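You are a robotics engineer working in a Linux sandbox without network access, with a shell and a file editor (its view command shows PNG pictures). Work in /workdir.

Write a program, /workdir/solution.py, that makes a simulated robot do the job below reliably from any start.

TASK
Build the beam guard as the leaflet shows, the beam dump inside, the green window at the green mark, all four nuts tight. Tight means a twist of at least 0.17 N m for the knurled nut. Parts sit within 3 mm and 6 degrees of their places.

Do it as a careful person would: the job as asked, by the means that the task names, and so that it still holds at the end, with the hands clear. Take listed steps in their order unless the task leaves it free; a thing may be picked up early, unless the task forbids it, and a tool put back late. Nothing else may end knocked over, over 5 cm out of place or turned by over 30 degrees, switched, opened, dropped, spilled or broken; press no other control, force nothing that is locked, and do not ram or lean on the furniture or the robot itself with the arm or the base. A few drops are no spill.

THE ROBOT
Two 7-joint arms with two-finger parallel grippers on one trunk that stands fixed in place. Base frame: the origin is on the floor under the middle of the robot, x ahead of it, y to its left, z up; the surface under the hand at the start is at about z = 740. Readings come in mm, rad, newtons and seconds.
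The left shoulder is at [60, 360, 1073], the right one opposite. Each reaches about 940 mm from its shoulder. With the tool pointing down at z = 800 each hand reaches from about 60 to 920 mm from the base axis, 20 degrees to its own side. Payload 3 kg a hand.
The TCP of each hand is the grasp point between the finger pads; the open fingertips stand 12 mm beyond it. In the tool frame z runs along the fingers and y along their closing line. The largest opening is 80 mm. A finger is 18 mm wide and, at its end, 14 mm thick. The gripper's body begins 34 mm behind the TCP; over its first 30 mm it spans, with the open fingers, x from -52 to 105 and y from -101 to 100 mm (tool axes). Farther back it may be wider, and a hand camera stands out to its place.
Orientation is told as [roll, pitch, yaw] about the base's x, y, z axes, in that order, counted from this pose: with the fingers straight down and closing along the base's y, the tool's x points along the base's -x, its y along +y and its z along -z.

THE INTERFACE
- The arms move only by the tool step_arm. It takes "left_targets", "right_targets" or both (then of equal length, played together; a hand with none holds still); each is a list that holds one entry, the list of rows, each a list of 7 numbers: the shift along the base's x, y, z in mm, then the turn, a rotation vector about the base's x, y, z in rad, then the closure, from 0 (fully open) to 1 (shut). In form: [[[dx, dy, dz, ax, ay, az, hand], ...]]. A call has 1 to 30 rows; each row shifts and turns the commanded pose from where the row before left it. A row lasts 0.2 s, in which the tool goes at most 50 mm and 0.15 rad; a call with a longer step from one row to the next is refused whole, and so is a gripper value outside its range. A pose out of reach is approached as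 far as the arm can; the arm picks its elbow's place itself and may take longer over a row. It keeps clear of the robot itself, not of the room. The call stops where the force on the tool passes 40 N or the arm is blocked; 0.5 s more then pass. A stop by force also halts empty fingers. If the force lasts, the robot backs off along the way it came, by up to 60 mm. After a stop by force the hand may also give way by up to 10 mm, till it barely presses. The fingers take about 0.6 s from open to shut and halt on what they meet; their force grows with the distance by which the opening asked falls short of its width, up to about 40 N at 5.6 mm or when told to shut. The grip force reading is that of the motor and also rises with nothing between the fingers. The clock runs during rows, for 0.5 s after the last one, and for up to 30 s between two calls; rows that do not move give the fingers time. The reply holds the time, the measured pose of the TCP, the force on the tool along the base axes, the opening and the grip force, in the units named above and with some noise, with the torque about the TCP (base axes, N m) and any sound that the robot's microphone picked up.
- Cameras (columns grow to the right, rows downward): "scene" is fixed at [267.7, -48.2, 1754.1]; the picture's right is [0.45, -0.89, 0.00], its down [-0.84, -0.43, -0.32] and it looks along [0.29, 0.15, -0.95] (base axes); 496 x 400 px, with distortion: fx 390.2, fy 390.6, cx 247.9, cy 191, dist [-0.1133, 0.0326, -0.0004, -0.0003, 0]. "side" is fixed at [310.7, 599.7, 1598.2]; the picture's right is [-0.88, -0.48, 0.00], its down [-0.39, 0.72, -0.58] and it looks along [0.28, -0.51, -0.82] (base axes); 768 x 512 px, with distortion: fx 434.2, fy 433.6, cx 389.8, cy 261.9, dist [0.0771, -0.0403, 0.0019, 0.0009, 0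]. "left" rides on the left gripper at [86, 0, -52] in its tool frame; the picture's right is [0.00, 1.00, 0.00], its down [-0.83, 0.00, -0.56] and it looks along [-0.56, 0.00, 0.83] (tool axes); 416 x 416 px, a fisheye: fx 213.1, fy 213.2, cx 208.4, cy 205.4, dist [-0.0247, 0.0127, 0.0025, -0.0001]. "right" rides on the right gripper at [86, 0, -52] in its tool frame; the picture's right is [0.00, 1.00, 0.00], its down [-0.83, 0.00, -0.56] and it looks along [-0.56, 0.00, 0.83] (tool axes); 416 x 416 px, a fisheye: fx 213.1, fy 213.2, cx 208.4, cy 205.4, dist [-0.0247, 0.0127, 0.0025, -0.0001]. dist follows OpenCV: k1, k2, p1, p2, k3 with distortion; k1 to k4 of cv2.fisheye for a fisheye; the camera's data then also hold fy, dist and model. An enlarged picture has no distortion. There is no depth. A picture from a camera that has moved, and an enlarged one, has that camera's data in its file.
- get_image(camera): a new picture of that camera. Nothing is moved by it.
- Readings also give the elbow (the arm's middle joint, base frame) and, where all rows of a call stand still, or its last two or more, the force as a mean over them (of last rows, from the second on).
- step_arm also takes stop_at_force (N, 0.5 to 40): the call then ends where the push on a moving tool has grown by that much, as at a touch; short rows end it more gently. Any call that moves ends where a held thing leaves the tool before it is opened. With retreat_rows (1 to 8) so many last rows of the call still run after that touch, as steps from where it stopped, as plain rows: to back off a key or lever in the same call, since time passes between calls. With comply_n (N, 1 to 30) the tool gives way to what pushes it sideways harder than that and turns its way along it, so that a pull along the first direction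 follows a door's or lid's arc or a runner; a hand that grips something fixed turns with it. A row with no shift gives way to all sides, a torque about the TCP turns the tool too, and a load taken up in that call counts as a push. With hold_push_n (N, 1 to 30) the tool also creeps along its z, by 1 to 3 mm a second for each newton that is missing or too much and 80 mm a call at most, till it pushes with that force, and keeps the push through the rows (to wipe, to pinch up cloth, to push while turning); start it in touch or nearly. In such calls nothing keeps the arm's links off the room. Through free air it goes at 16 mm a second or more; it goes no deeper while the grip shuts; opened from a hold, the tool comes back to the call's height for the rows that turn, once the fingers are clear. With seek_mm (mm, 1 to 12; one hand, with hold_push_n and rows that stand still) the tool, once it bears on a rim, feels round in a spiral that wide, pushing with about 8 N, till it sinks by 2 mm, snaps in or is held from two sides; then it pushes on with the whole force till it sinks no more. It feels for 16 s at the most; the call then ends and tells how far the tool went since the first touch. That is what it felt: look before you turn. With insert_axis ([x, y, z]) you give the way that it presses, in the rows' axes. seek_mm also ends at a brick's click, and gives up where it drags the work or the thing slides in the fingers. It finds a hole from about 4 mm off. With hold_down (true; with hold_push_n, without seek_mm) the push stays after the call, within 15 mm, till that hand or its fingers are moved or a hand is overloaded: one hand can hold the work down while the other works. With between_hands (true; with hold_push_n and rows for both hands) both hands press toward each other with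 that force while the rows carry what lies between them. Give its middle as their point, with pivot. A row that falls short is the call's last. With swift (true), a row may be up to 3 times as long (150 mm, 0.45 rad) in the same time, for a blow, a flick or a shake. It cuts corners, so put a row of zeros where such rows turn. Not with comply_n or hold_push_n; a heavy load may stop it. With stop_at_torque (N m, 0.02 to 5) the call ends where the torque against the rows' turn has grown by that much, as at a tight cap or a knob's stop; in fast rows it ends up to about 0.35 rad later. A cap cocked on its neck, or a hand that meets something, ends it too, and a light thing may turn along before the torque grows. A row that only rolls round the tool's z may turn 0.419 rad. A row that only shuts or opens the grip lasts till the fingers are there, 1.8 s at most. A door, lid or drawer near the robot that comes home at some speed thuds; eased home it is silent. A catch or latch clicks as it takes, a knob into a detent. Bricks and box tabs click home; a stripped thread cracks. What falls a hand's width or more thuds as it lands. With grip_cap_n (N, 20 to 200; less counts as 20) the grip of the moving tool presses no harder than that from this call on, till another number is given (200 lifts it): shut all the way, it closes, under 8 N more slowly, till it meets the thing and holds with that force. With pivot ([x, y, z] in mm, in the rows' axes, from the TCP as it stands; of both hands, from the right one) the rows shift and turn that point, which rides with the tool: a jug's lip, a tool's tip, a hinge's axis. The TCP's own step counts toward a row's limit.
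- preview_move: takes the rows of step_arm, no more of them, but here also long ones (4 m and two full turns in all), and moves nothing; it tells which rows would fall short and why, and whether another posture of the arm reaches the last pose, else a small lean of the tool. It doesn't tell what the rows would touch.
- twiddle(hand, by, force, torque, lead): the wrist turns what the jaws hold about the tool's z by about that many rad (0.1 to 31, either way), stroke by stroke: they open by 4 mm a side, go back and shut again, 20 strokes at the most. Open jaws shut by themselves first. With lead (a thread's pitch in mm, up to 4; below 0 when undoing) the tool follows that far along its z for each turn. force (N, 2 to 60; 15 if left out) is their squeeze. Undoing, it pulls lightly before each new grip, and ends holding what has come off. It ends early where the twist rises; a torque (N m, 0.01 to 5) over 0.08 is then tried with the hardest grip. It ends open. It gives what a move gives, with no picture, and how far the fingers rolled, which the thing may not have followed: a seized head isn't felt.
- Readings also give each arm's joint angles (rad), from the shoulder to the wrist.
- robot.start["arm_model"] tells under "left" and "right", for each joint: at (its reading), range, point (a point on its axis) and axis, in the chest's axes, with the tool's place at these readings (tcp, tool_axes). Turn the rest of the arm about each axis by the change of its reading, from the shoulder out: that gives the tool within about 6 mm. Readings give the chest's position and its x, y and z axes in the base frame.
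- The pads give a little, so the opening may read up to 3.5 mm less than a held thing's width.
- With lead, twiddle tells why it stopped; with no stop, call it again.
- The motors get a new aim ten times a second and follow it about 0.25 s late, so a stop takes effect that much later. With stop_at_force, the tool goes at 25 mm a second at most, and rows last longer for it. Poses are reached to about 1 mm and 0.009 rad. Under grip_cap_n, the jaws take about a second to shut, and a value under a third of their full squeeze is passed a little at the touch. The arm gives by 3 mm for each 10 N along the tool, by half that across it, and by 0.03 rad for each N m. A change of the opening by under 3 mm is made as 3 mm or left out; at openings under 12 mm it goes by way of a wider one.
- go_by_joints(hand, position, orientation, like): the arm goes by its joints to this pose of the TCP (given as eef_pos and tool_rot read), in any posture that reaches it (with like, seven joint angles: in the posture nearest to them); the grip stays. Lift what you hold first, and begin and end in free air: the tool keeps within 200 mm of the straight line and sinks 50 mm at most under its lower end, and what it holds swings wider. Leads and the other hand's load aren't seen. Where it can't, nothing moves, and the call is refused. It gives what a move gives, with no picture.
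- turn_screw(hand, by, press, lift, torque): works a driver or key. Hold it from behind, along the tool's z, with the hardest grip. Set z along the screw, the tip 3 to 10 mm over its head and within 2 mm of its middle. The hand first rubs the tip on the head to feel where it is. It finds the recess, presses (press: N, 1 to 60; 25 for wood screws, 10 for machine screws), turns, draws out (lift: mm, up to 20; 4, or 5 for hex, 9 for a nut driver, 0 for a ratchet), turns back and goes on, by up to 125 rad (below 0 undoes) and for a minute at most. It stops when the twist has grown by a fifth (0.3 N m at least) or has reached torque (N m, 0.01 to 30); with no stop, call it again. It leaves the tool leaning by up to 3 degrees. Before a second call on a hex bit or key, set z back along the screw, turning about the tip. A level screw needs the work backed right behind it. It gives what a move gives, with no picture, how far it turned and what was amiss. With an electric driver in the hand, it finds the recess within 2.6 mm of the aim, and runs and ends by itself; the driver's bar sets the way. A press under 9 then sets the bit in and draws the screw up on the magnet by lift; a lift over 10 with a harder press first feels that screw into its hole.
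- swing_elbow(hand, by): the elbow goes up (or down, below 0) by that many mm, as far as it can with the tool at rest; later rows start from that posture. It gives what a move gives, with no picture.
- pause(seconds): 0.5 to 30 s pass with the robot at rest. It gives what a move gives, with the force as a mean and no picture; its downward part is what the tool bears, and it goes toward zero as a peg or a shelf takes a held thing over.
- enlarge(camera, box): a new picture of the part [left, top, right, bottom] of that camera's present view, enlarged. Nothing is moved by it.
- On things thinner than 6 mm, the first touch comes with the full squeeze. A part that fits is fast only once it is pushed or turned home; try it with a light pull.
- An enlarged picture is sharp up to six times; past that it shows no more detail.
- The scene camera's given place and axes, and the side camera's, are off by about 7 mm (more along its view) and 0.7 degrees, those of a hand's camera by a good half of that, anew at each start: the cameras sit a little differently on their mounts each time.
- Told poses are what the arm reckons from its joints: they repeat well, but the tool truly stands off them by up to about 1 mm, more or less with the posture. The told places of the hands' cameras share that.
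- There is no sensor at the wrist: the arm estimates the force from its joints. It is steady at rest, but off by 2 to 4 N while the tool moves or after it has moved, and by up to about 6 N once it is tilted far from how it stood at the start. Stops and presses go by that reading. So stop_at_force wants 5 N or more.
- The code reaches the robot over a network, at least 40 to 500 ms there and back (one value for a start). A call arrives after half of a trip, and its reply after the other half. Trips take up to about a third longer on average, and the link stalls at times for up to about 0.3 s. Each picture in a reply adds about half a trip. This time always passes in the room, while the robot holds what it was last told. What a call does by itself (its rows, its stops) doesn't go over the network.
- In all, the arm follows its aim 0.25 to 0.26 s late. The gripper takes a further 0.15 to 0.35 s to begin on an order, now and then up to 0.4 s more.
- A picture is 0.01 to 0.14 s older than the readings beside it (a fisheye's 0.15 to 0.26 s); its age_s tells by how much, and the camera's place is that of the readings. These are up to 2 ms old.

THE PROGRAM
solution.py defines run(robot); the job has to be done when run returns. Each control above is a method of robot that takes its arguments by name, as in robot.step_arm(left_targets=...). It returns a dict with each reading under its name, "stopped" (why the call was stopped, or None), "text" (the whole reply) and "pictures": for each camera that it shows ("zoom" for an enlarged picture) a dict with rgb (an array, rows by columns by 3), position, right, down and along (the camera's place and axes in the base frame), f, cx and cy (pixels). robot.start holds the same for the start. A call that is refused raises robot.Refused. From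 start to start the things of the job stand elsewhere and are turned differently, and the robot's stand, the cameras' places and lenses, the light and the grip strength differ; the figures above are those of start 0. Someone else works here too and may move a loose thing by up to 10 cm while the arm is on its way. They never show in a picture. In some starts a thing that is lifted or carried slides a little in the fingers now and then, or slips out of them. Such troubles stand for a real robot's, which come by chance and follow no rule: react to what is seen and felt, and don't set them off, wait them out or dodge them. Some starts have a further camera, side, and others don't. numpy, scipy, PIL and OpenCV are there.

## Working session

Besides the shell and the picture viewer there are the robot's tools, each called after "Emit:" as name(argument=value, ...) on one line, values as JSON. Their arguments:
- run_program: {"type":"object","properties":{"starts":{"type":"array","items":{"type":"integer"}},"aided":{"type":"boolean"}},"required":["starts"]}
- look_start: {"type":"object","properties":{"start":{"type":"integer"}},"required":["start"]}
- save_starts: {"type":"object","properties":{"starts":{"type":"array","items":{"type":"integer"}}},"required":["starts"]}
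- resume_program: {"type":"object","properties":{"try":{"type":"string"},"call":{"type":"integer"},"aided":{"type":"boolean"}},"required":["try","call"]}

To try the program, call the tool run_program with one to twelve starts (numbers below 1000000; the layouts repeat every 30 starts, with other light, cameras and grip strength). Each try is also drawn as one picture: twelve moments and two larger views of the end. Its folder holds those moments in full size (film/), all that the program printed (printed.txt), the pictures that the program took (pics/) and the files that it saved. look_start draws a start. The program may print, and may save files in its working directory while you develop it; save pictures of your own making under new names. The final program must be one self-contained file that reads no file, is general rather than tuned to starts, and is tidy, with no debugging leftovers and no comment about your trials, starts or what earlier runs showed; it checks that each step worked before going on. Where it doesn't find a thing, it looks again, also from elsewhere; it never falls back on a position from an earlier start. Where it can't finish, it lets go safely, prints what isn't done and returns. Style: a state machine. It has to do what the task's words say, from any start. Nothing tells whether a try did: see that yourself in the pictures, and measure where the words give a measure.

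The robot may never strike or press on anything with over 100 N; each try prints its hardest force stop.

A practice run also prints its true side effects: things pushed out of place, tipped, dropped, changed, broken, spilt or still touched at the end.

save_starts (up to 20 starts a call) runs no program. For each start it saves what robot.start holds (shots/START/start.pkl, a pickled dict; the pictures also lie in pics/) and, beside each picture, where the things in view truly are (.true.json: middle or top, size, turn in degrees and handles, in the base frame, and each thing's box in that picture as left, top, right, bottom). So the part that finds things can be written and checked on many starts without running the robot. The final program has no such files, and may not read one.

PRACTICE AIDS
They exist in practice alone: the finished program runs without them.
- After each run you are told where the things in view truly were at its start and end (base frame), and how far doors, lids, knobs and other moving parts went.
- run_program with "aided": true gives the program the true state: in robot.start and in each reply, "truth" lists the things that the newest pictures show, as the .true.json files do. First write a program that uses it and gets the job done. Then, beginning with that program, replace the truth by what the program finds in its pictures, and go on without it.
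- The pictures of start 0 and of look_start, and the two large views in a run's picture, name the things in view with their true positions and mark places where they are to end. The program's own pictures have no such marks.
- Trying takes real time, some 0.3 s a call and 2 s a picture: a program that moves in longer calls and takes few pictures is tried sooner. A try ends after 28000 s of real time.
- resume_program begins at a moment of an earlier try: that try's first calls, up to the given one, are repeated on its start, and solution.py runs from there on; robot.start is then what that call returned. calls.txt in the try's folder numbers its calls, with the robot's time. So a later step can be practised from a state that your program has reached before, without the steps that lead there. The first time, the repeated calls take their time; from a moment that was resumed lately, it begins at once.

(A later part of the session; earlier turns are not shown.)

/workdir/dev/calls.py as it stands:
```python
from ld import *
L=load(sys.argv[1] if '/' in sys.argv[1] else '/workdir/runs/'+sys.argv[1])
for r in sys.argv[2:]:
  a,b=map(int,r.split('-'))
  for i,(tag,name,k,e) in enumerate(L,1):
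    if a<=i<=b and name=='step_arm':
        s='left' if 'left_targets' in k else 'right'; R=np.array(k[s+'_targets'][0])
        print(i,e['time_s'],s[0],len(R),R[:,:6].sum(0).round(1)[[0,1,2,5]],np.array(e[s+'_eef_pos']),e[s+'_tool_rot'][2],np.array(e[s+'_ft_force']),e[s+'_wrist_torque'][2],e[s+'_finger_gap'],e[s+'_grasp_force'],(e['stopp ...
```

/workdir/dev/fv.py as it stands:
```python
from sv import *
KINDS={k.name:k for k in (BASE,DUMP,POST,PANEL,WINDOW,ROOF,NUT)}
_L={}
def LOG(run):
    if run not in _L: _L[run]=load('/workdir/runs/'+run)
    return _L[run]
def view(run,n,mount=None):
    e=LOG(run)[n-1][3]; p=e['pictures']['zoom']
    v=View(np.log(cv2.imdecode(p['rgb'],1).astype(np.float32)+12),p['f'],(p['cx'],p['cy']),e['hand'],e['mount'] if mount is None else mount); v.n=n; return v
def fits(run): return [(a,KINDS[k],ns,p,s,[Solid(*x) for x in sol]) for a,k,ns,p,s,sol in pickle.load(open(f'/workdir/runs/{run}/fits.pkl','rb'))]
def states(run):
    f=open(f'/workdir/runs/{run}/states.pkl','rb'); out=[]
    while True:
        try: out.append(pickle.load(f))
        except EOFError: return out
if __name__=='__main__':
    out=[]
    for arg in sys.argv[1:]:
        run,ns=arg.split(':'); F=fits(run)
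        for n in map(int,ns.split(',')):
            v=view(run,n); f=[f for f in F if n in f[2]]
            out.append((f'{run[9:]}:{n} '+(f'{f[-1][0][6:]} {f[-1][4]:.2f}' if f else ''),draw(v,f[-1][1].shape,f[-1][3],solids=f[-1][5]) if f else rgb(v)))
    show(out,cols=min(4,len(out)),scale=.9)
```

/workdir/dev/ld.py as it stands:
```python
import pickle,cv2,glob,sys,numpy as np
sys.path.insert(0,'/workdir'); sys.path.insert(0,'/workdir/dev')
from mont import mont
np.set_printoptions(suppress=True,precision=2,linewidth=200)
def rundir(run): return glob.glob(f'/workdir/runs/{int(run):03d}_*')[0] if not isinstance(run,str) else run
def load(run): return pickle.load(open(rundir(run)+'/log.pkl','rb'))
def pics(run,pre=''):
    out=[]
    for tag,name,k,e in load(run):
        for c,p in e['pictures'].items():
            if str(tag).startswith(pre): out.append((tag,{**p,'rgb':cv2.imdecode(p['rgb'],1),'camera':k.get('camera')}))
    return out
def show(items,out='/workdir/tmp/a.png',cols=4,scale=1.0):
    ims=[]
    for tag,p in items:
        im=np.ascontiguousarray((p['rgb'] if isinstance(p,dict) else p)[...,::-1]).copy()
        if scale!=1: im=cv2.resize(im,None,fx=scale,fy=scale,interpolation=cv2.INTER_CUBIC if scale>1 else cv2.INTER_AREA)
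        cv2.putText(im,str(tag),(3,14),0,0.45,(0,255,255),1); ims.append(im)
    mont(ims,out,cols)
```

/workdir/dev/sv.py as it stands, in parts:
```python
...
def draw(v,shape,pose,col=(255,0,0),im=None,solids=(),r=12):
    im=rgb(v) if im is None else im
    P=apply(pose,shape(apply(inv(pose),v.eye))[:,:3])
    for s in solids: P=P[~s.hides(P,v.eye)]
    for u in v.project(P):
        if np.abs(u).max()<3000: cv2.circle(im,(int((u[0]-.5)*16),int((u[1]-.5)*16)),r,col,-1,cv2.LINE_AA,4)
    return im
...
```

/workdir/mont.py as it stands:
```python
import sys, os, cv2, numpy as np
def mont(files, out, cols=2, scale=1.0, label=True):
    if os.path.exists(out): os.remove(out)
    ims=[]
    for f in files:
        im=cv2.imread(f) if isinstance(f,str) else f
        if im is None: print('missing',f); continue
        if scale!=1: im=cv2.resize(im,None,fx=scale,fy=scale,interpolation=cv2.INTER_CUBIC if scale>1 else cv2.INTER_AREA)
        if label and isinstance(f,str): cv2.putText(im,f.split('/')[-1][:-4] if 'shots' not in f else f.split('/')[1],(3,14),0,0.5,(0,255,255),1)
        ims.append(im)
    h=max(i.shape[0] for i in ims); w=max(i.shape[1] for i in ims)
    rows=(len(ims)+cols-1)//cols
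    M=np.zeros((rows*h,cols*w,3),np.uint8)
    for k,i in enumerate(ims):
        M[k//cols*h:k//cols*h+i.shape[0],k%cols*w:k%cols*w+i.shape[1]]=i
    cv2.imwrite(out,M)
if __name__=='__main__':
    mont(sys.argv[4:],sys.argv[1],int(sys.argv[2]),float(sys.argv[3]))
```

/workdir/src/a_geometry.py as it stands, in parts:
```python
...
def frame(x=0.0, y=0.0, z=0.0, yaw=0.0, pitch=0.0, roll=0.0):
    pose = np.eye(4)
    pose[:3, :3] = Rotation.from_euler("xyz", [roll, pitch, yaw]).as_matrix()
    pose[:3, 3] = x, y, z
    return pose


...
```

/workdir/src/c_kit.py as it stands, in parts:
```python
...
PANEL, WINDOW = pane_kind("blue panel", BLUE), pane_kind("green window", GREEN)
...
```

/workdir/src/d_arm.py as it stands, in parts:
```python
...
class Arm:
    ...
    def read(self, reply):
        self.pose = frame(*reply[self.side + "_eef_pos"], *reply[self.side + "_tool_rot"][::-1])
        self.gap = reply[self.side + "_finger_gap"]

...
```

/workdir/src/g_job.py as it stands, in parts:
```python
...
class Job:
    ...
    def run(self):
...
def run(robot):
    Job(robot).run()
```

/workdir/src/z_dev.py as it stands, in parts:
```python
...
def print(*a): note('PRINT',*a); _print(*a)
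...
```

View /workdir/tmp/a.png

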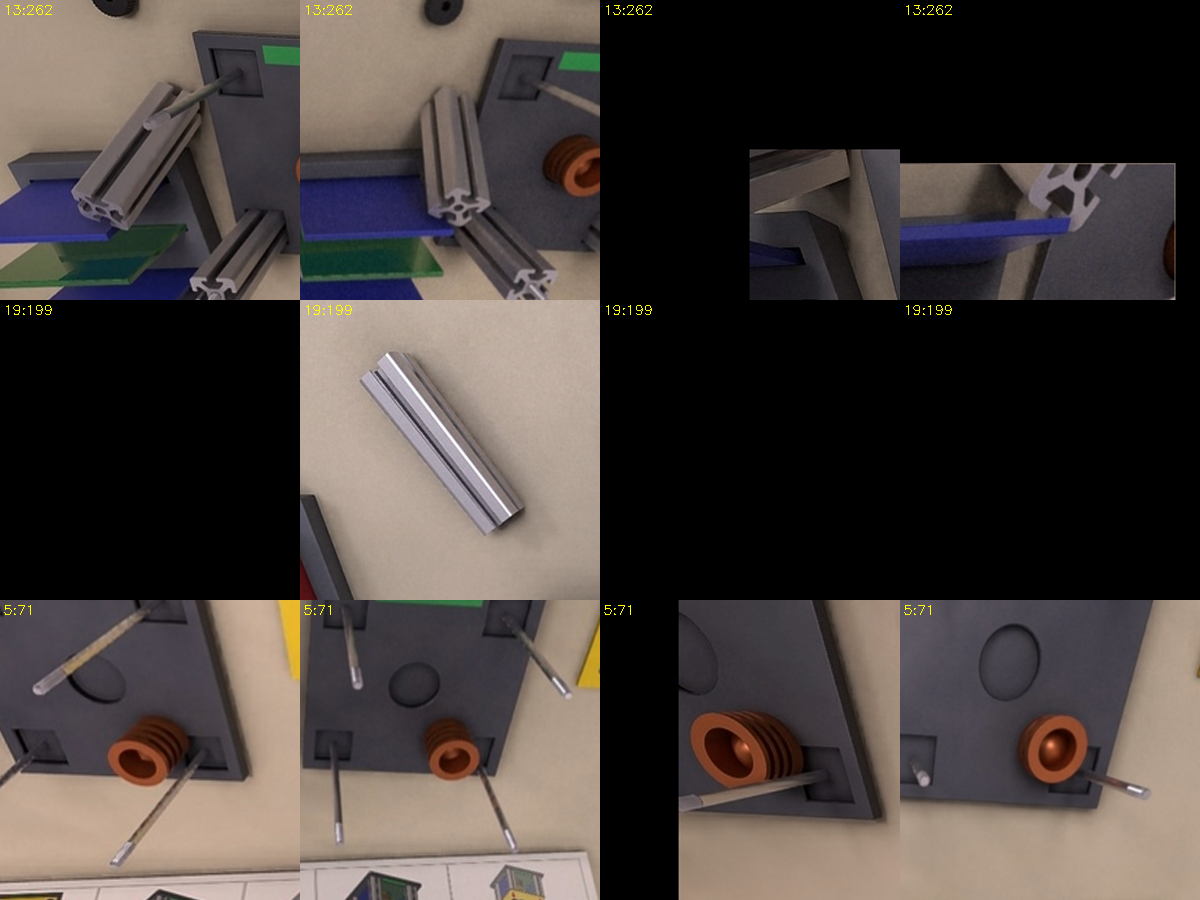

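```bash
cd /workdir/dev; grep "seat\|== PICK\|  load" ../runs/017_start4/notes.txt | sed -n 4,34p | cut -c1-120; grep -n "lower" ../runs/017_start4/notes.txt | sed -n 11,24p
```

```text
75 141 == PICK post right [ 517.1  -369.32  850.86   -0.      0.     15.02] -> [ 658.82 -114.94  858.78    0.      0.   
96 175    load post 0.92 [ 0.51  0.43  7.86 -0.26  0.03  0.13]
112 203    seat post 0.90 [ 62.2  -61.99 105.8   -0.    -0.    89.94]
112 203 == PICK post left [ 456.27 -203.26  851.02    0.     -0.   -149.49] -> [611.59  -0.01 858.5   -0.    -0.   -67.4
133 238    load post 0.87 [-0.42 -0.02  7.98  0.11 -0.11  0.09]
149 265    seat post 0.87 [-62.05 -62.3  106.12   0.    -0.    -0.5 ]
149 265 == PICK post left [758.29 195.64 849.18  -0.    -0.   -98.19] -> [726.31  47.44 858.51  -0.     0.   -67.36] str
167 288    load post 0.85 [-0.81  0.03  8.05 -0.06 -0.12 -0.01]
181 314    seat post 0.80 [-62.11  62.11 105.21   0.    -0.    -0.16]
181 314 == PICK post right [ 731.27 -354.85  849.94    0.      0.     51.38] -> [774.21 -67.78 859.14  -0.     0.   -67.
204 352    load post 0.96 [ 0.84  0.39  8.43 -0.21  0.24  0.18]
216 375    seat post 0.77 [ 61.96  61.76 104.34  -0.    -0.     0.05]
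216 375 == PICK blue panel right [ 618.14 -237.28  849.89    0.     -0.     87.78] -> [716.19 -91.12 859.06  -0.     0. 
235 404    load anel 0.99 [ 0.94  0.39  6.91 -0.11  0.76  0.05]
251 431    seat anel 0.83 [ 61.51  -0.38 104.43  -0.     0.    90.16]
251 431 == PICK blue panel right [ 702.71 -239.82  849.5    -0.     -0.     87.98] -> [668.65  23.64 857.56  -0.     0. 
268 454    load anel 0.98 [ 0.32  0.4   6.12 -0.17  0.33  0.16]
282 477    seat anel 0.89 [-62.26   0.36 102.68  -0.     0.    90.09]
282 477 == PICK blue panel right [ 744.45 -241.03  848.76   -0.     -0.     88.65] -> [749.71  -9.96 858.75  -0.    -0. 
299 502    load anel 0.96 [ 0.75  0.39  6.1  -0.14  0.16  0.1 ]
311 524    seat anel 0.88 [  0.97  61.77 102.86  -0.    -0.    -0.22]
311 524 == PICK green window right [ 660.46 -238.64  849.23    0.     -0.     88.1 ] -> [635.41 -57.41 858.93   0.     0
328 549    load ndow 0.61 [ 2.45  0.32  4.17 -0.01 -1.42  0.07]
338 560    load ndow 0.80 [ 4.47  0.55  2.47 -0.02 -2.48 -0.08]
350 574    load ndow 0.48 [ 2.15  0.4  -4.07 -0.1  -1.06  0.06]
362 587    load ndow 0.55 [ 0.48  0.46 -5.42 -0.1   0.67  0.01]
374 601    load ndow 0.63 [  0.27   0.33 -16.25  -0.21   2.55  -0.19]
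384 613    load ndow 0.60 [ -0.17   0.31 -12.6   -0.21   1.82  -0.28]
394 625    load ndow 0.60 [ -0.65   0.25 -17.62  -0.27   3.26  -0.32]
404 637    load ndow 0.60 [ -1.47   0.22 -15.36  -0.29   2.95  -0.43]
416 652    load ndow 0.56 [ -1.41   0.17 -16.95  -0.3    3.25  -0.5 ]
67:229 396    lower 0.0 [ 0.8 -0.2  1.7]
71:243 422    lower 3.0 [0.3 0.3 1.1]
78:262 446    lower 0.0 [ 0.  -0.6  0. ]
82:274 469    lower 0.0 [0.1 0.7 3.1]
89:293 493    lower 0.0 [ 0.4 -0.5  0.6]
93:303 515    lower 0.0 [-0.4 -1.7  5.8]
100:322 542    lower 0.0 [ 0.4 -0.6  0.4]
104:333 557    lower 103.4 [ 2.  -0.2  0.7]
108:345 570    lower 111.4 [ 0.5 -0.9  1.7]
112:357 584    lower 106.4 [ 0.4 -0.9  0.1]
116:369 598    lower 105.6 [2.3 0.  0.4]
120:379 610    lower 95.8 [ 0.6  0.1 -0.9]
124:389 622    lower 98.5 [1.  0.8 1.4]
128:399 634    lower 93.7 [ 0.8 -0.6  0.8]
```

```bash
cd /workdir/dev; python3 calls.py 017_start4 329-345; python3 fv.py 017_start4:327,328,338,374,235,299,310,311
```

```text
329 550.9 r 3 [  1.2  -1.8 -30.4  -0. ] [637.1 -60.  969.3] 1.964 [0.5 0.2 0.3] 0.09 4.6 30.0  
330 552.3 r 3 [-0.1  0.  -5.  -0. ] [636.7 -59.8 963.9] 1.964 [ 0.3 -0.1 -1.4] 0.11 4.6 30.1  
331 554.2 r 30 [ -0.   -0.  -89.2  -0. ] [637.2 -60.1 954.9] 1.964 [1.9 0.6 1.3] 0.14 4.6 29.8 row 6 ( 
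332 555.1 r 1 [-0. -0.  3. -0.] [636.5 -60.3 957.8] 1.964 [ 0.5 -0.3 -0.3] -0.1 4.6 29.5  
333 556.6 r 30 [  0.    0.1 -88.9  -0. ] [636.7 -60.  954.7] 1.964 [ 2.  -0.2  0.7] 0.09 4.6 30.3 row 3 ( 
334 557.7 r 2 [ 0.   0.  14.6 -0. ] [636.5 -60.3 969.2] 1.963 [ 0.7 -0.1 -0.5] -0.19 4.6 29.6  
335 558.8 r 1 [ 0.   0.  32.7  0. ] [ 636.1  -59.5 1001.9] 1.963 [ 1.6  0.1 -0.4] -0.02 4.6 29.7  
336 560.1 r 3 [ 0.1  0.1  0.  -0. ] [ 636.3  -59.9 1001.7] 1.963 [ 1.6 -0.1  0.5] -0.05 4.6 30.0  
339 562.3 r 3 [  0.8  -1.3 -30.5   0. ] [637.4 -60.7 973.6] 1.964 [0.5 1.6 5.1] 0.12 4.6 29.1  
340 563.6 r 3 [-0.  -0.1 -5.4 -0. ] [637.9 -59.4 972.6] 1.961 [-1.4  3.5 14.1] 0.07 4.6 29.6  
341 565.0 r 3 [-0.6 -1.7 -6.2  0. ] [637.  -59.2 967.6] 1.967 [-1.3  5.3 15.8] 0.26 4.7 30.1  
342 566.3 r 3 [ 0.2 -1.3 -0.8 -0. ] [637.3 -60.4 967.1] 1.962 [-0.7  4.7 15. ] 0.17 4.7 30.4  
343 567.7 r 30 [ -0.   -0.4 -89.6   0. ] [637.4 -59.3 965.1] 1.962 [1.5 0.4 1.6] -0.04 4.7 29.4 row 3 ( 
344 568.6 r 1 [-0.  -0.5  3.   0. ] [637.2 -59.5 967.9] 1.962 [ 0.5 -0.5 -0.6] -0.15 4.7 29.7  
345 570.2 r 30 [  0.   -0.2 -88.2   0. ] [637.8 -59.7 964.8] 1.961 [ 0.5 -0.9  1.7] -0.02 4.7 30.3 row 4 ( Traceback (most recent call last):
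  File "/workdir/dev/fv.py", line 21, in <module>
    v=view(run,n); f=[f for f in F if n in f[2]]
  File "/workdir/dev/fv.py", line 8, in view
    e=LOG(run)[n-1][3]; p=e['pictures']['zoom']
                          ~~~~~~~~~~~~~^^^^^^^^
KeyError: 'zoom'
```

View /workdir/tmp/a.png

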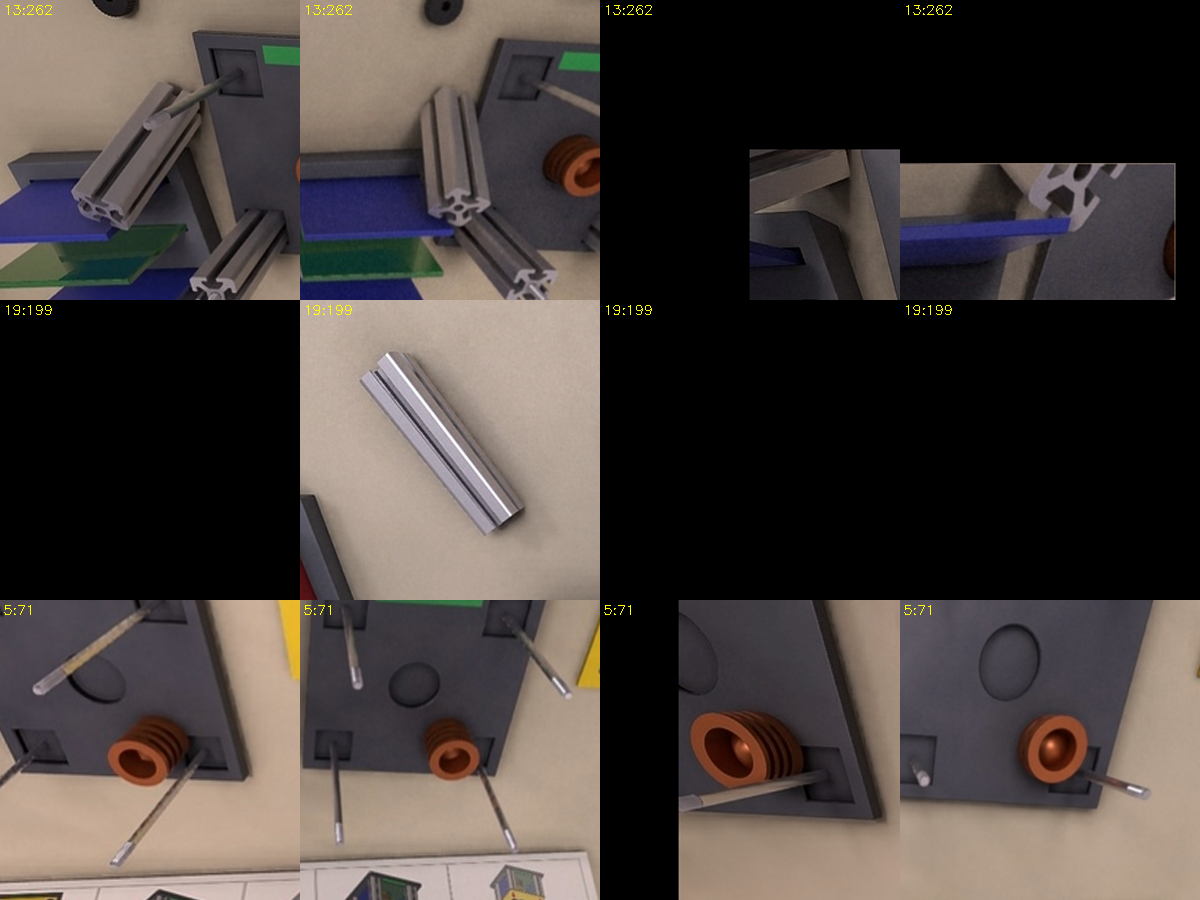

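```bash
cd /workdir/dev; cat > t21.py <<'E'
from st import *
out=[]
for run,n in(('017_start4',328),('017_start4',374),('017_start4',299),('017_start9',0),('017_start10',0),('017_start14',0)):
    f=[f for f in fits(run) if f[0]=='sight_load' and (n in f[2] if n else f[1] is WINDOW)][0]; v=view(run,f[2][0]); im=rgb(v)
    print(im.shape,v.f)
    out.append((f'{run[9:]}:{f[2][0]}',np.hstack([im,draw(v,f[1].shape,v.hand@frame(z=6),solids=f[5],r=8)])))
show(out,cols=6,scale=1.6)
E
python3 t21.py
```

```text
(416, 416, 3) 283.9
(416, 416, 3) 307.5
(416, 416, 3) 283.5
(416, 416, 3) 299.2
(416, 416, 3) 295.9
(416, 416, 3) 286.7
```

View /workdir/tmp/a.png

```text
read_image /workdir/tmp/a.png failed: ret.returncode=1, ret.stderr=b'convert: the picture is 7986x666 pixels; each side may be at most 4096\n'
```

```bash
cd /workdir/dev; sed -i 's/np.hstack(\[im,draw(v,f\[1\].shape,v.hand@frame(z=6),solids=f\[5\],r=8)\])/np.hstack([im[:,165:250],draw(v,f[1].shape,v.hand@frame(z=6),solids=f[5],r=8)[:,165:250]])/; s/scale=1.6/scale=1.7/' t21.py; python3 t21.py >/dev/null
```

```text
(no output)
```

View /workdir/tmp/a.png

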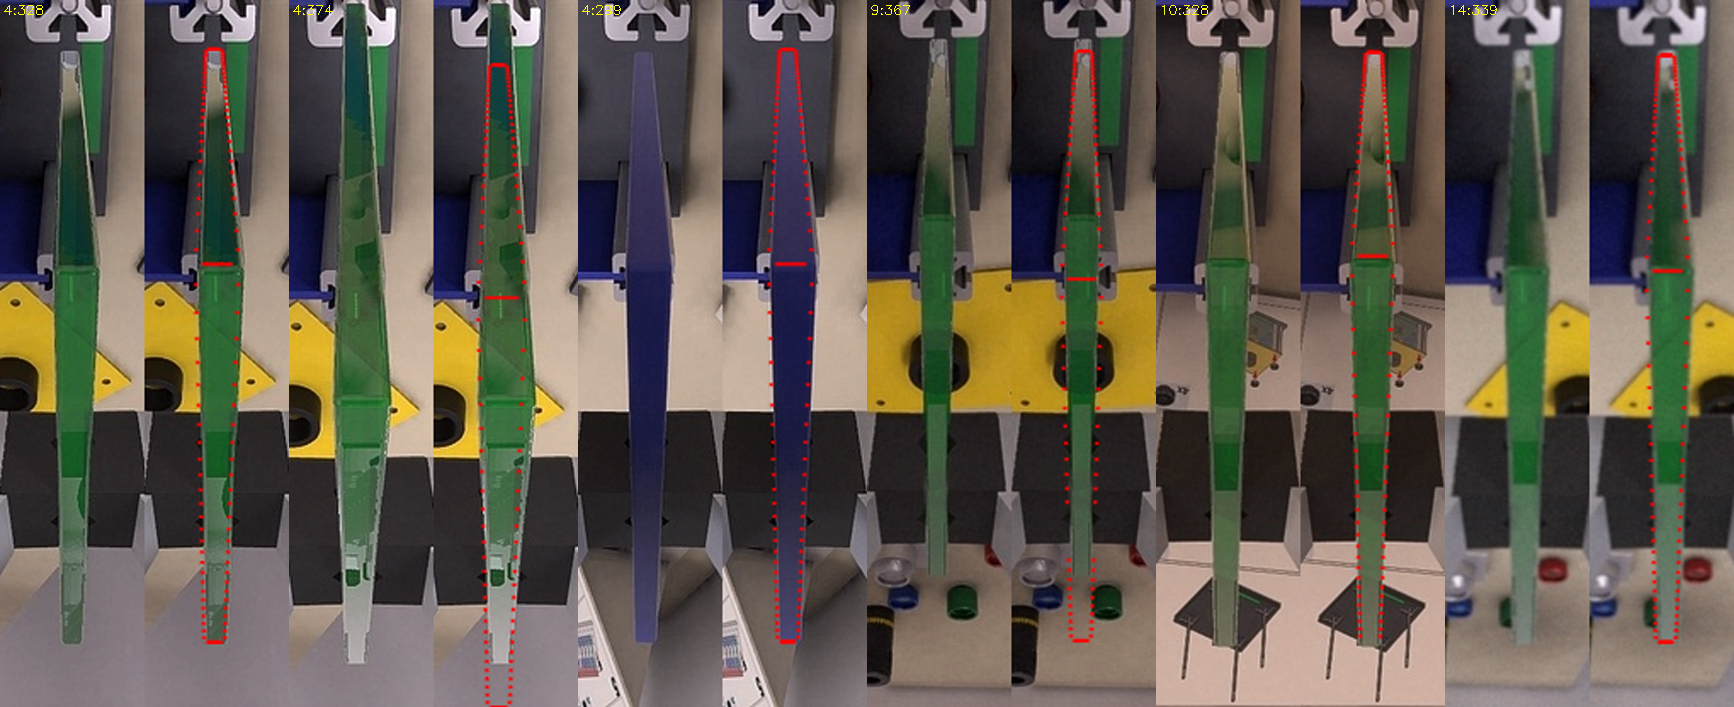

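```bash
cd /workdir/dev; cat > t22.py <<'E'
from ld import *
import re
for s in (0,1,6,8,9,10,14):
    N=open(f'/workdir/runs/017_start{s}/notes.txt').read().split('\n'); row=None
    for l in N:
        if '==' in l:
            if row and len(row)>1: print(*row)
            row=[f'{s}:{l.split()[0]}'] if 'INSERT' in l else None
        elif row and 'base base' in l: b=l.split(); bs=b[4]; d=re.findall(r'-?[\d.]+',l.split(' d ')[1])
        elif row and 'load nut' in l:
            v=re.findall(r'-?[\d.]+',l.split('[')[1]); row.append(f'| b{bs} d({d[0]},{d[1]}) n({v[0]},{v[1]},p{v[4]})')
        elif row and 'lower' in l and len(row)>1: row.append('->'+l.split()[3])
E
python3 t22.py | cut -c1-260; grep -B9 "not tight yet" ../runs/017_start{8,14}/notes.txt | grep "stroke\|seat\|base\|PRINT" | cut -c25-130 | head -16
```

```text
0:482 | b0.85 d(0.15,0.11) n(-0.38,-0.66,p0.77) ->17.5 | b0.86 d(0.26,-0.13) n(1.28,-0.14,p1.21) ->16.1 | b0.88 d(-0.09,-0.16) n(1.09,0.01,p2.16) ->16.0 | b0.90 d(-0.11,0.18) n(0.86,0.13,p3.02) ->9.1
0:619 | b0.98 d(0.26,-0.32) n(0.31,0.27,p0.33) ->9.5
0:710 | b0.87 d(-1.72,-0.75) n(1.22,0.23,p0.61) ->9.7
0:806 | b0.78 d(0.06,0.17) n(0.69,0.02,p0.73) ->16.2 | b0.82 d(-0.13,-0.67) n(1.12,0.04,p0.87) ->8.2
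1:430 | b0.87 d(-0.16,-1.24) n(0.11,-0.19,p0.73) ->9.1
1:527 | b0.89 d(1.,-1.05) n(1.8,0.05,p1.2) ->15.5 | b0.89 d(-0.5,0.33) n(1.72,-0.14,p1.62) ->15.9 | b0.90 d(0.15,0.02) n(1.79,-0.17,p1.94) ->16.2 | b0.88 d(-0.,0.06) n(1.75,-0.27,p1.83) ->7.8
6:431 | b0.72 d(-0.29,0.96) n(1.7,0.07,p0.75) ->15.4 | b0.74 d(-0.04,0.16) n(1.65,0.05,p0.98) ->16.4 | b0.70 d(-0.06,-0.32) n(1.64,0.04,p1.07) ->15.6 | b0.69 d(-0.07,0.44) n(1.52,0.06,p1.1) ->16.9 | b0.68 d(0.03,-0.09) n(1.67,0.01,p1.06) ->8.0
6:609 | b0.90 d(0.74,0.22) n(0.38,-0.2,p0.48) ->9.1
6:707 | b0.88 d(0.36,-0.53) n(1.92,0.03,p1.05) ->8.7
8:390 | b0.96 d(-0.32,0.07) n(1.02,-0.09,p0.97) ->8.6
8:486 | b0.85 d(0.87,-0.7) n(1.47,0.17,p0.5) ->9.7
8:593 | b0.93 d(0.23,-0.18) n(1.05,-0.18,p0.97) ->9.0
8:689 | b0.85 d(0.39,-0.48) n(1.45,0.28,p0.82) ->16.0 | b0.80 d(-0.12,0.21) n(1.55,0.28,p0.93) ->15.9 | b0.84 d(-0.28,-0.04) n(1.53,0.3,p1.03) ->16.0 | b0.85 d(0.3,-0.06) n(1.53,0.29,p1.01) ->8.1
9:448 | b0.59 d(0.04,0.44) n(0.13,-0.11,p0.83) ->16.2 | b0.59 d(0.22,-0.28) n(0.17,-0.18,p1.25) ->8.2
9:567 | b0.90 d(-0.1,-0.47) n(0.16,-0.09,p0.65) ->9.0
9:715 | b0.78 d(0.51,-0.22) n(-0.33,-0.08,p0.54) ->8.4
9:833 | b0.78 d(0.24,0.99) n(2.01,-0.15,p0.28) ->8.1
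10:387 | b0.98 d(-0.4,0.13) n(0.61,-0.05,p0.88) ->9.3
10:537 | b0.85 d(-0.09,-0.08) n(1.57,-0.14,p1.23) ->8.9
10:638 | b0.92 d(-0.36,0.26) n(1.09,-0.05,p0.71) ->8.3
10:736 | b0.80 d(0.21,-1.5) n(1.61,-0.02,p0.86) ->9.0
14:397 | b0.90 d(-0.03,0.21) n(0.96,-0.,p0.73) ->8.7
14:494 | b0.69 d(-0.8,-0.21) n(1.13,0.37,p1.31) ->8.3
14:599 | b0.78 d(-1.16,-1.04) n(0.62,0.35,p0.78) ->8.2
14:700 | b0.79 d(-0.39,-1.68) n(0.76,0.16,p0.87) ->8.6
.txt-744 1350    seat nut 0.73 [ 61.7  -61.83 129.6   -0.     0.   -75.  ]
.txt-748 1361    base base 0.57 [652.75  10.25 753.62  -0.    15.12] d [ 0.5   0.14 -0.81 -0.01]
.txt-751 1364    seat nut 0.69 [ 60.46 -62.17 130.08   0.     0.   -75.  ]
.txt-759 1380    stroke True roll 0.17 q7 -1.337 z 886.0 gap 24.2 grip 28.1 [-0.5  0.7  0.2]
.txt-764 1392    stroke True roll 1.53 q7 -2.651 z 885.2 gap 23.8 grip 27.4 [-0.6  1.2 -0.1]
.txt-769 1398    base base 0.68 [652.99   9.68 753.24  -0.    15.08] d [ 0.09 -0.61 -0.38 -0.04]
.txt-772 1400    seat nut 0.64 [ 59.87 -62.65 129.58   0.     0.   -75.  ]
.txt:772 1400 PRINT TIGHTEN: a nut is not tight yet
.txt-889 1606    base base 0.81 [652.74   9.95 753.34  -0.    14.97] d [-0.22  0.15  0.07  0.02]
.txt-892 1609    seat nut 0.78 [ -62.61   62.32  123.49    0.     -0.   -165.  ]
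.txt-895 1613    base base 0.56 [653.19  10.41 752.86  -0.    14.75] d [ 0.56  0.33 -0.47 -0.22]
.txt-898 1616    seat nut 0.75 [-63.53 -62.85 124.5    0.     0.     0.  ]
.txt-904 1627    stroke True roll 2.39 q7 1.093 z 878.9 gap 24.2 grip 27.5 [-3.7  0.7 -0.4]
.txt-909 1632    base base 0.56 [653.55  10.98 751.55  -0.    14.64] d [ 0.5   0.47 -1.31 -0.11]
.txt-912 1636    seat nut 0.79 [-63.76 -63.31 125.77   0.     0.     0.  ]
.txt:912 1636 PRINT TIGHTEN: a nut is not tight yet
```

```bash
cd /workdir/dev; grep "stroke\|TIGHTEN\|seat nut" ../runs/017_start14/notes.txt | awk '/TIGHTEN/{printf "\n%s T:",$1} /stroke/{printf " %s%s",substr($4,1,1),$6} /seat nut/{printf " [z%s]",$(NF-3)}' | cut -c1-200; echo; python3 - <<'E'
from ld import *
L=load('/workdir/runs/017_start14')
for i,(t,n,k,e) in enumerate(L,1):
    if 'stop_at_torque' in k and (e['stopped'] or i>790):
        s='left' if 'left_targets' in k else 'right'; print(i,len(k[s+'_targets'][0]),e[s+'_wrist_torque'][2],(e['stopped'] or '')[11:18],end=' | ')
print(); print([e['stopped'] for t,n,k,e in L if 'stop_at_torque' in k and e['stopped']][-1])
E
grep -B12 "out of reach" ../runs/017_start1/notes.txt | head -14 | cut -c1-130;  grep -B8 "did not close" ../runs/017_start6/notes.txt | cut -c1-130
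```

```text
 [z-0.]
414 T: [z0.] F-2.51 F-2.51 F-2.52 F-2.52 F-2.52 F-2.51 F-2.51 T-0.16 T1.45 [z0.] [z0.]
512 T: [z-0.] F-2.51 F-2.52 F-2.52 F-2.51 T0.93 F1.32 F-2.51 F-2.52 F-2.52 T1.75 T2.44 [z-0.] [z0.]
618 T: [z-0.] F-2.52 F-2.52 F-2.52 F-2.52 F-2.52 F-2.52 F-2.51 T-0.46 T2.29 [z-0.] [z-0.]
719 T: [z0.] F-2.52 F-2.52 F-2.52 F-2.52 F-2.51 F-2.52 F-2.52 T-1.92 T2.30 [z0.]
782 T: [z-0.] T2.11 [z-0.]
803 T: [z0.] T2.27 [z0.]
823 T: [z0.] T2.35 [z0.]
843 T:
866 T: [z0.] T1.73 T2.45 [z0.]
892 T: [z0.] T2.43 [z0.]
912 T: [z-0.] T2.24 [z-0.]

463 13 -0.11 row 8 ( | 468 21 -0.12 row 20  | 546 13 -0.07 row 5 ( | 571 13 -0.09 row 4 ( | 576 21 -0.28 row 3 ( | 665 13 -0.05 row 9 ( | 670 21 -0.06 row 5 ( | 769 13 -0.29 row 12  | 774 21 -0.17 row 5 ( | 795 21 -0.18 row 8 ( | 815 21 -0.1 row 5 ( | 835 21 -0.34 row 5 ( | 879 13 -0.06 row 3 ( | 884 21 -0.2 row 3 ( | 904 21 -0.14 row 3 ( | 924 21 -0.17 row 6 ( | 
stopped in row 6 (left hand): the torque grew by the amount asked; the commanded pose is now the measured one
699 986    lower 0.0 [ 3.5 -1.3 -0.2]
702 992    stroke False roll -2.52 q7 -2.691 z 882.0 gap 24.2 grip 31.1 [ 4.2 -2.7 -0.3]
707 1002    stroke True roll 0.41 q7 -0.042 z 882.8 gap 23.8 grip 30.2 [3.6 0.  2. ]
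712 1012    stroke False roll 1.31 q7 0.766 z 881.6 gap 23.8 grip 31.2 [2.2 2.1 1.2]
717 1021    stroke False roll -2.52 q7 -2.695 z 881.4 gap 24.2 grip 30.9 [ 0.2  1.7 -0.2]
722 1031    stroke False roll -2.51 q7 -2.684 z 880.6 gap 23.8 grip 31.2 [ 0.4  2.3 -0.6]
727 1041    stroke False roll -2.52 q7 -2.686 z 880.0 gap 23.8 grip 30.5 [ 0.7  1.6 -0.8]
732 1049    stroke True roll 1.90 q7 1.316 z 880.0 gap 23.8 grip 30.4 [2.2 0.8 1.8]
737 1054    stroke True roll 2.46 q7 1.824 z 880.9 gap 23.8 grip 31.1 [ 3.8 -1.   0.8]
742 1058    base base 0.69 [ 505.3  -124.9   753.95    0.    -91.36] d [-0.64 -0.31 -0.25  0.11]
745 1060    seat nut 0.80 [-62.63 -61.7  122.69   0.    -0.   -75.  ]
745 1060 == PICK nut left [ 288.84 -170.69  760.17    0.      0.      0.  ] -> [ 568.76  -64.39  877.95    0.      0.   -166.36] s
746 1063 PRINT PICK: the left arm was held up (out of reach)
746 1063 == RECOVER
543 925    stroke True roll -0.74 q7 -1.892 z 879.3 gap 23.7 grip 30.8 [-3.4  1.1  2.1]
548 933    stroke True roll 2.41 q7 0.951 z 879.0 gap 23.7 grip 31.1 [-0.4 -0.7  0. ]
553 938    base base 0.89 [614.7   62.91 753.09  -0.     9.09] d [-0.5   0.85 -0.12  0.18]
556 940    seat nut 0.70 [-62.23  62.41 123.81  -0.    -0.   -75.  ]
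556 940 == PICK nut left [433.28 104.69 754.24  -0.    -0.   -15.  ] -> [563.27  -8.1  877.09   0.     0.   -65.91] strain 4.7
562 951    loose nut 0.93 [432.82 104.14 754.19   0.    -0.  ] d [-0.46 -0.55 -0.04 -0.  ]
565 956    loose nut 0.45 [432.74 103.95 754.53  -1.03  -0.01] d [-0.08 -0.19  0.34 -0.01]
567 961    lower 0.0 [ 0.1 -0.8  1.5]
568 963 PRINT PICK: the fingers did not close on the nut
```

```bash
cd /workdir/dev; python3 calls.py 017_start6 563-573; python3 calls.py 017_start1 746-747; python3 - <<'E'
from st import *
print(LOG('017_start1')[745][3]['text'][:700])
v=[view('017_start6',n) for n in (560,562,565)]
show([(x.n,rgb(x)) for x in v],scale=.7)
E
```

```text
563 953.5 l 5 [ 17.7  67.1 -66.3   0. ] [433.1 104.6 914.4] -0.266 [-1.6 -0.1  1.2] 0.07 38.7 0.0  
564 956.3 l 10 [  -0.1   -0.1 -112.9    0. ] [433.6 104.2 800.8] -0.258 [-0.1  1.6  1.5] 0.15 38.7 0.0  
566 959.2 l 5 [ -0.   -0.1 -26.9  -0. ] [433.1 104.4 774.2] -0.258 [-1.  -1.   2.4] 0.01 38.7 0.1  
567 961.4 l 7 [ -0.   -0.1 -18.   -0. ] [433.  104.4 755.9] -0.258 [ 0.1 -0.8  1.5] 0.21 38.7 0.0  
568 963.0 l 2 [ 0.  0.  0. -0.] [433.  104.5 756. ] -0.258 [ 0.2 -0.7  1.6] 0.21 0.0 24.5  
569 964.6 l 2 [ 0.  0.  0. -0.] [433.  104.4 756. ] -0.258 [ 0.1 -0.8  1.4] 0.22 30.0 0.1  
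570 966.3 l 4 [  0.   0. 158.  -0.] [432.8 104.6 913.6] -0.258 [ 1.6 -1.5 -0.2] 0.13 30.0 0.1  
571 969.9 l 14 [-52.9 435.7 186.    0.3] [ 380.1  540.1 1100.5] -0.002 [-0.8  0.2  2.1] -0.05 30.0 0.0  
572 971.9 l 2 [0. 0. 0. 0.] [ 380.1  540.  1100.5] 0.003 [-0.9  0.3  1.7] -0.03 80.1 0.1  
573 974.1 r 2 [ 0.  0.  0. -0.] [ 380.9 -538.9 1099.6] -0.002 [-0.3 -0.1  0.3] 0.07 79.5 0.0  
746 1063.0 l 9 [-217.6  -58.5   48.1   -0.9] [ 392.8 -143.1  957.6] 0.426 [ 2.6 -1.6  1.1] -0.17 38.6 0.0  
747 1067.7 l 20 [-12.8 683.1 142.4  -0.4] [ 379.4  540.2 1099.1] 0.001 [ 2.9 -2.1 -1.3] -0.1 38.6 0.0  
time_s: 1063.0
left_eef_pos: [392.8, -143.1, 957.6]
left_tool_rot: [0.002, 0.002, 0.426]
left_ft_force: [2.6, -1.6, 1.1]
left_wrist_torque: [0.29, 0.4, -0.17]
left_finger_gap: 38.6
left_grasp_force: 0.0
left_joint angles: [0.131, 0.466, 0.927, 1.967, -0.461, 0.937, 1.716]
left_elbow: [236.1, 270.1, 1333.1]
left hand out of reach, approached as far as the arm can: row 4 (row 4: the arm would meet the other arm; short by 11.0 mm and 0.035 rad)
right_eef_pos: [379.9, -540.2, 1100.3]
right_tool_rot: [0.0, -0.002, 0.003]
right_ft_force: [-0.4, 0.8, -2.2]
right_wrist_torque: [-0.13, 0.1, 0.0]
right_finger_gap: 79.6
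right_grasp_force: 0.1
right_joint angles: [-1.703, -1.077, 0.906, 2.494, 0.768, 1.
```

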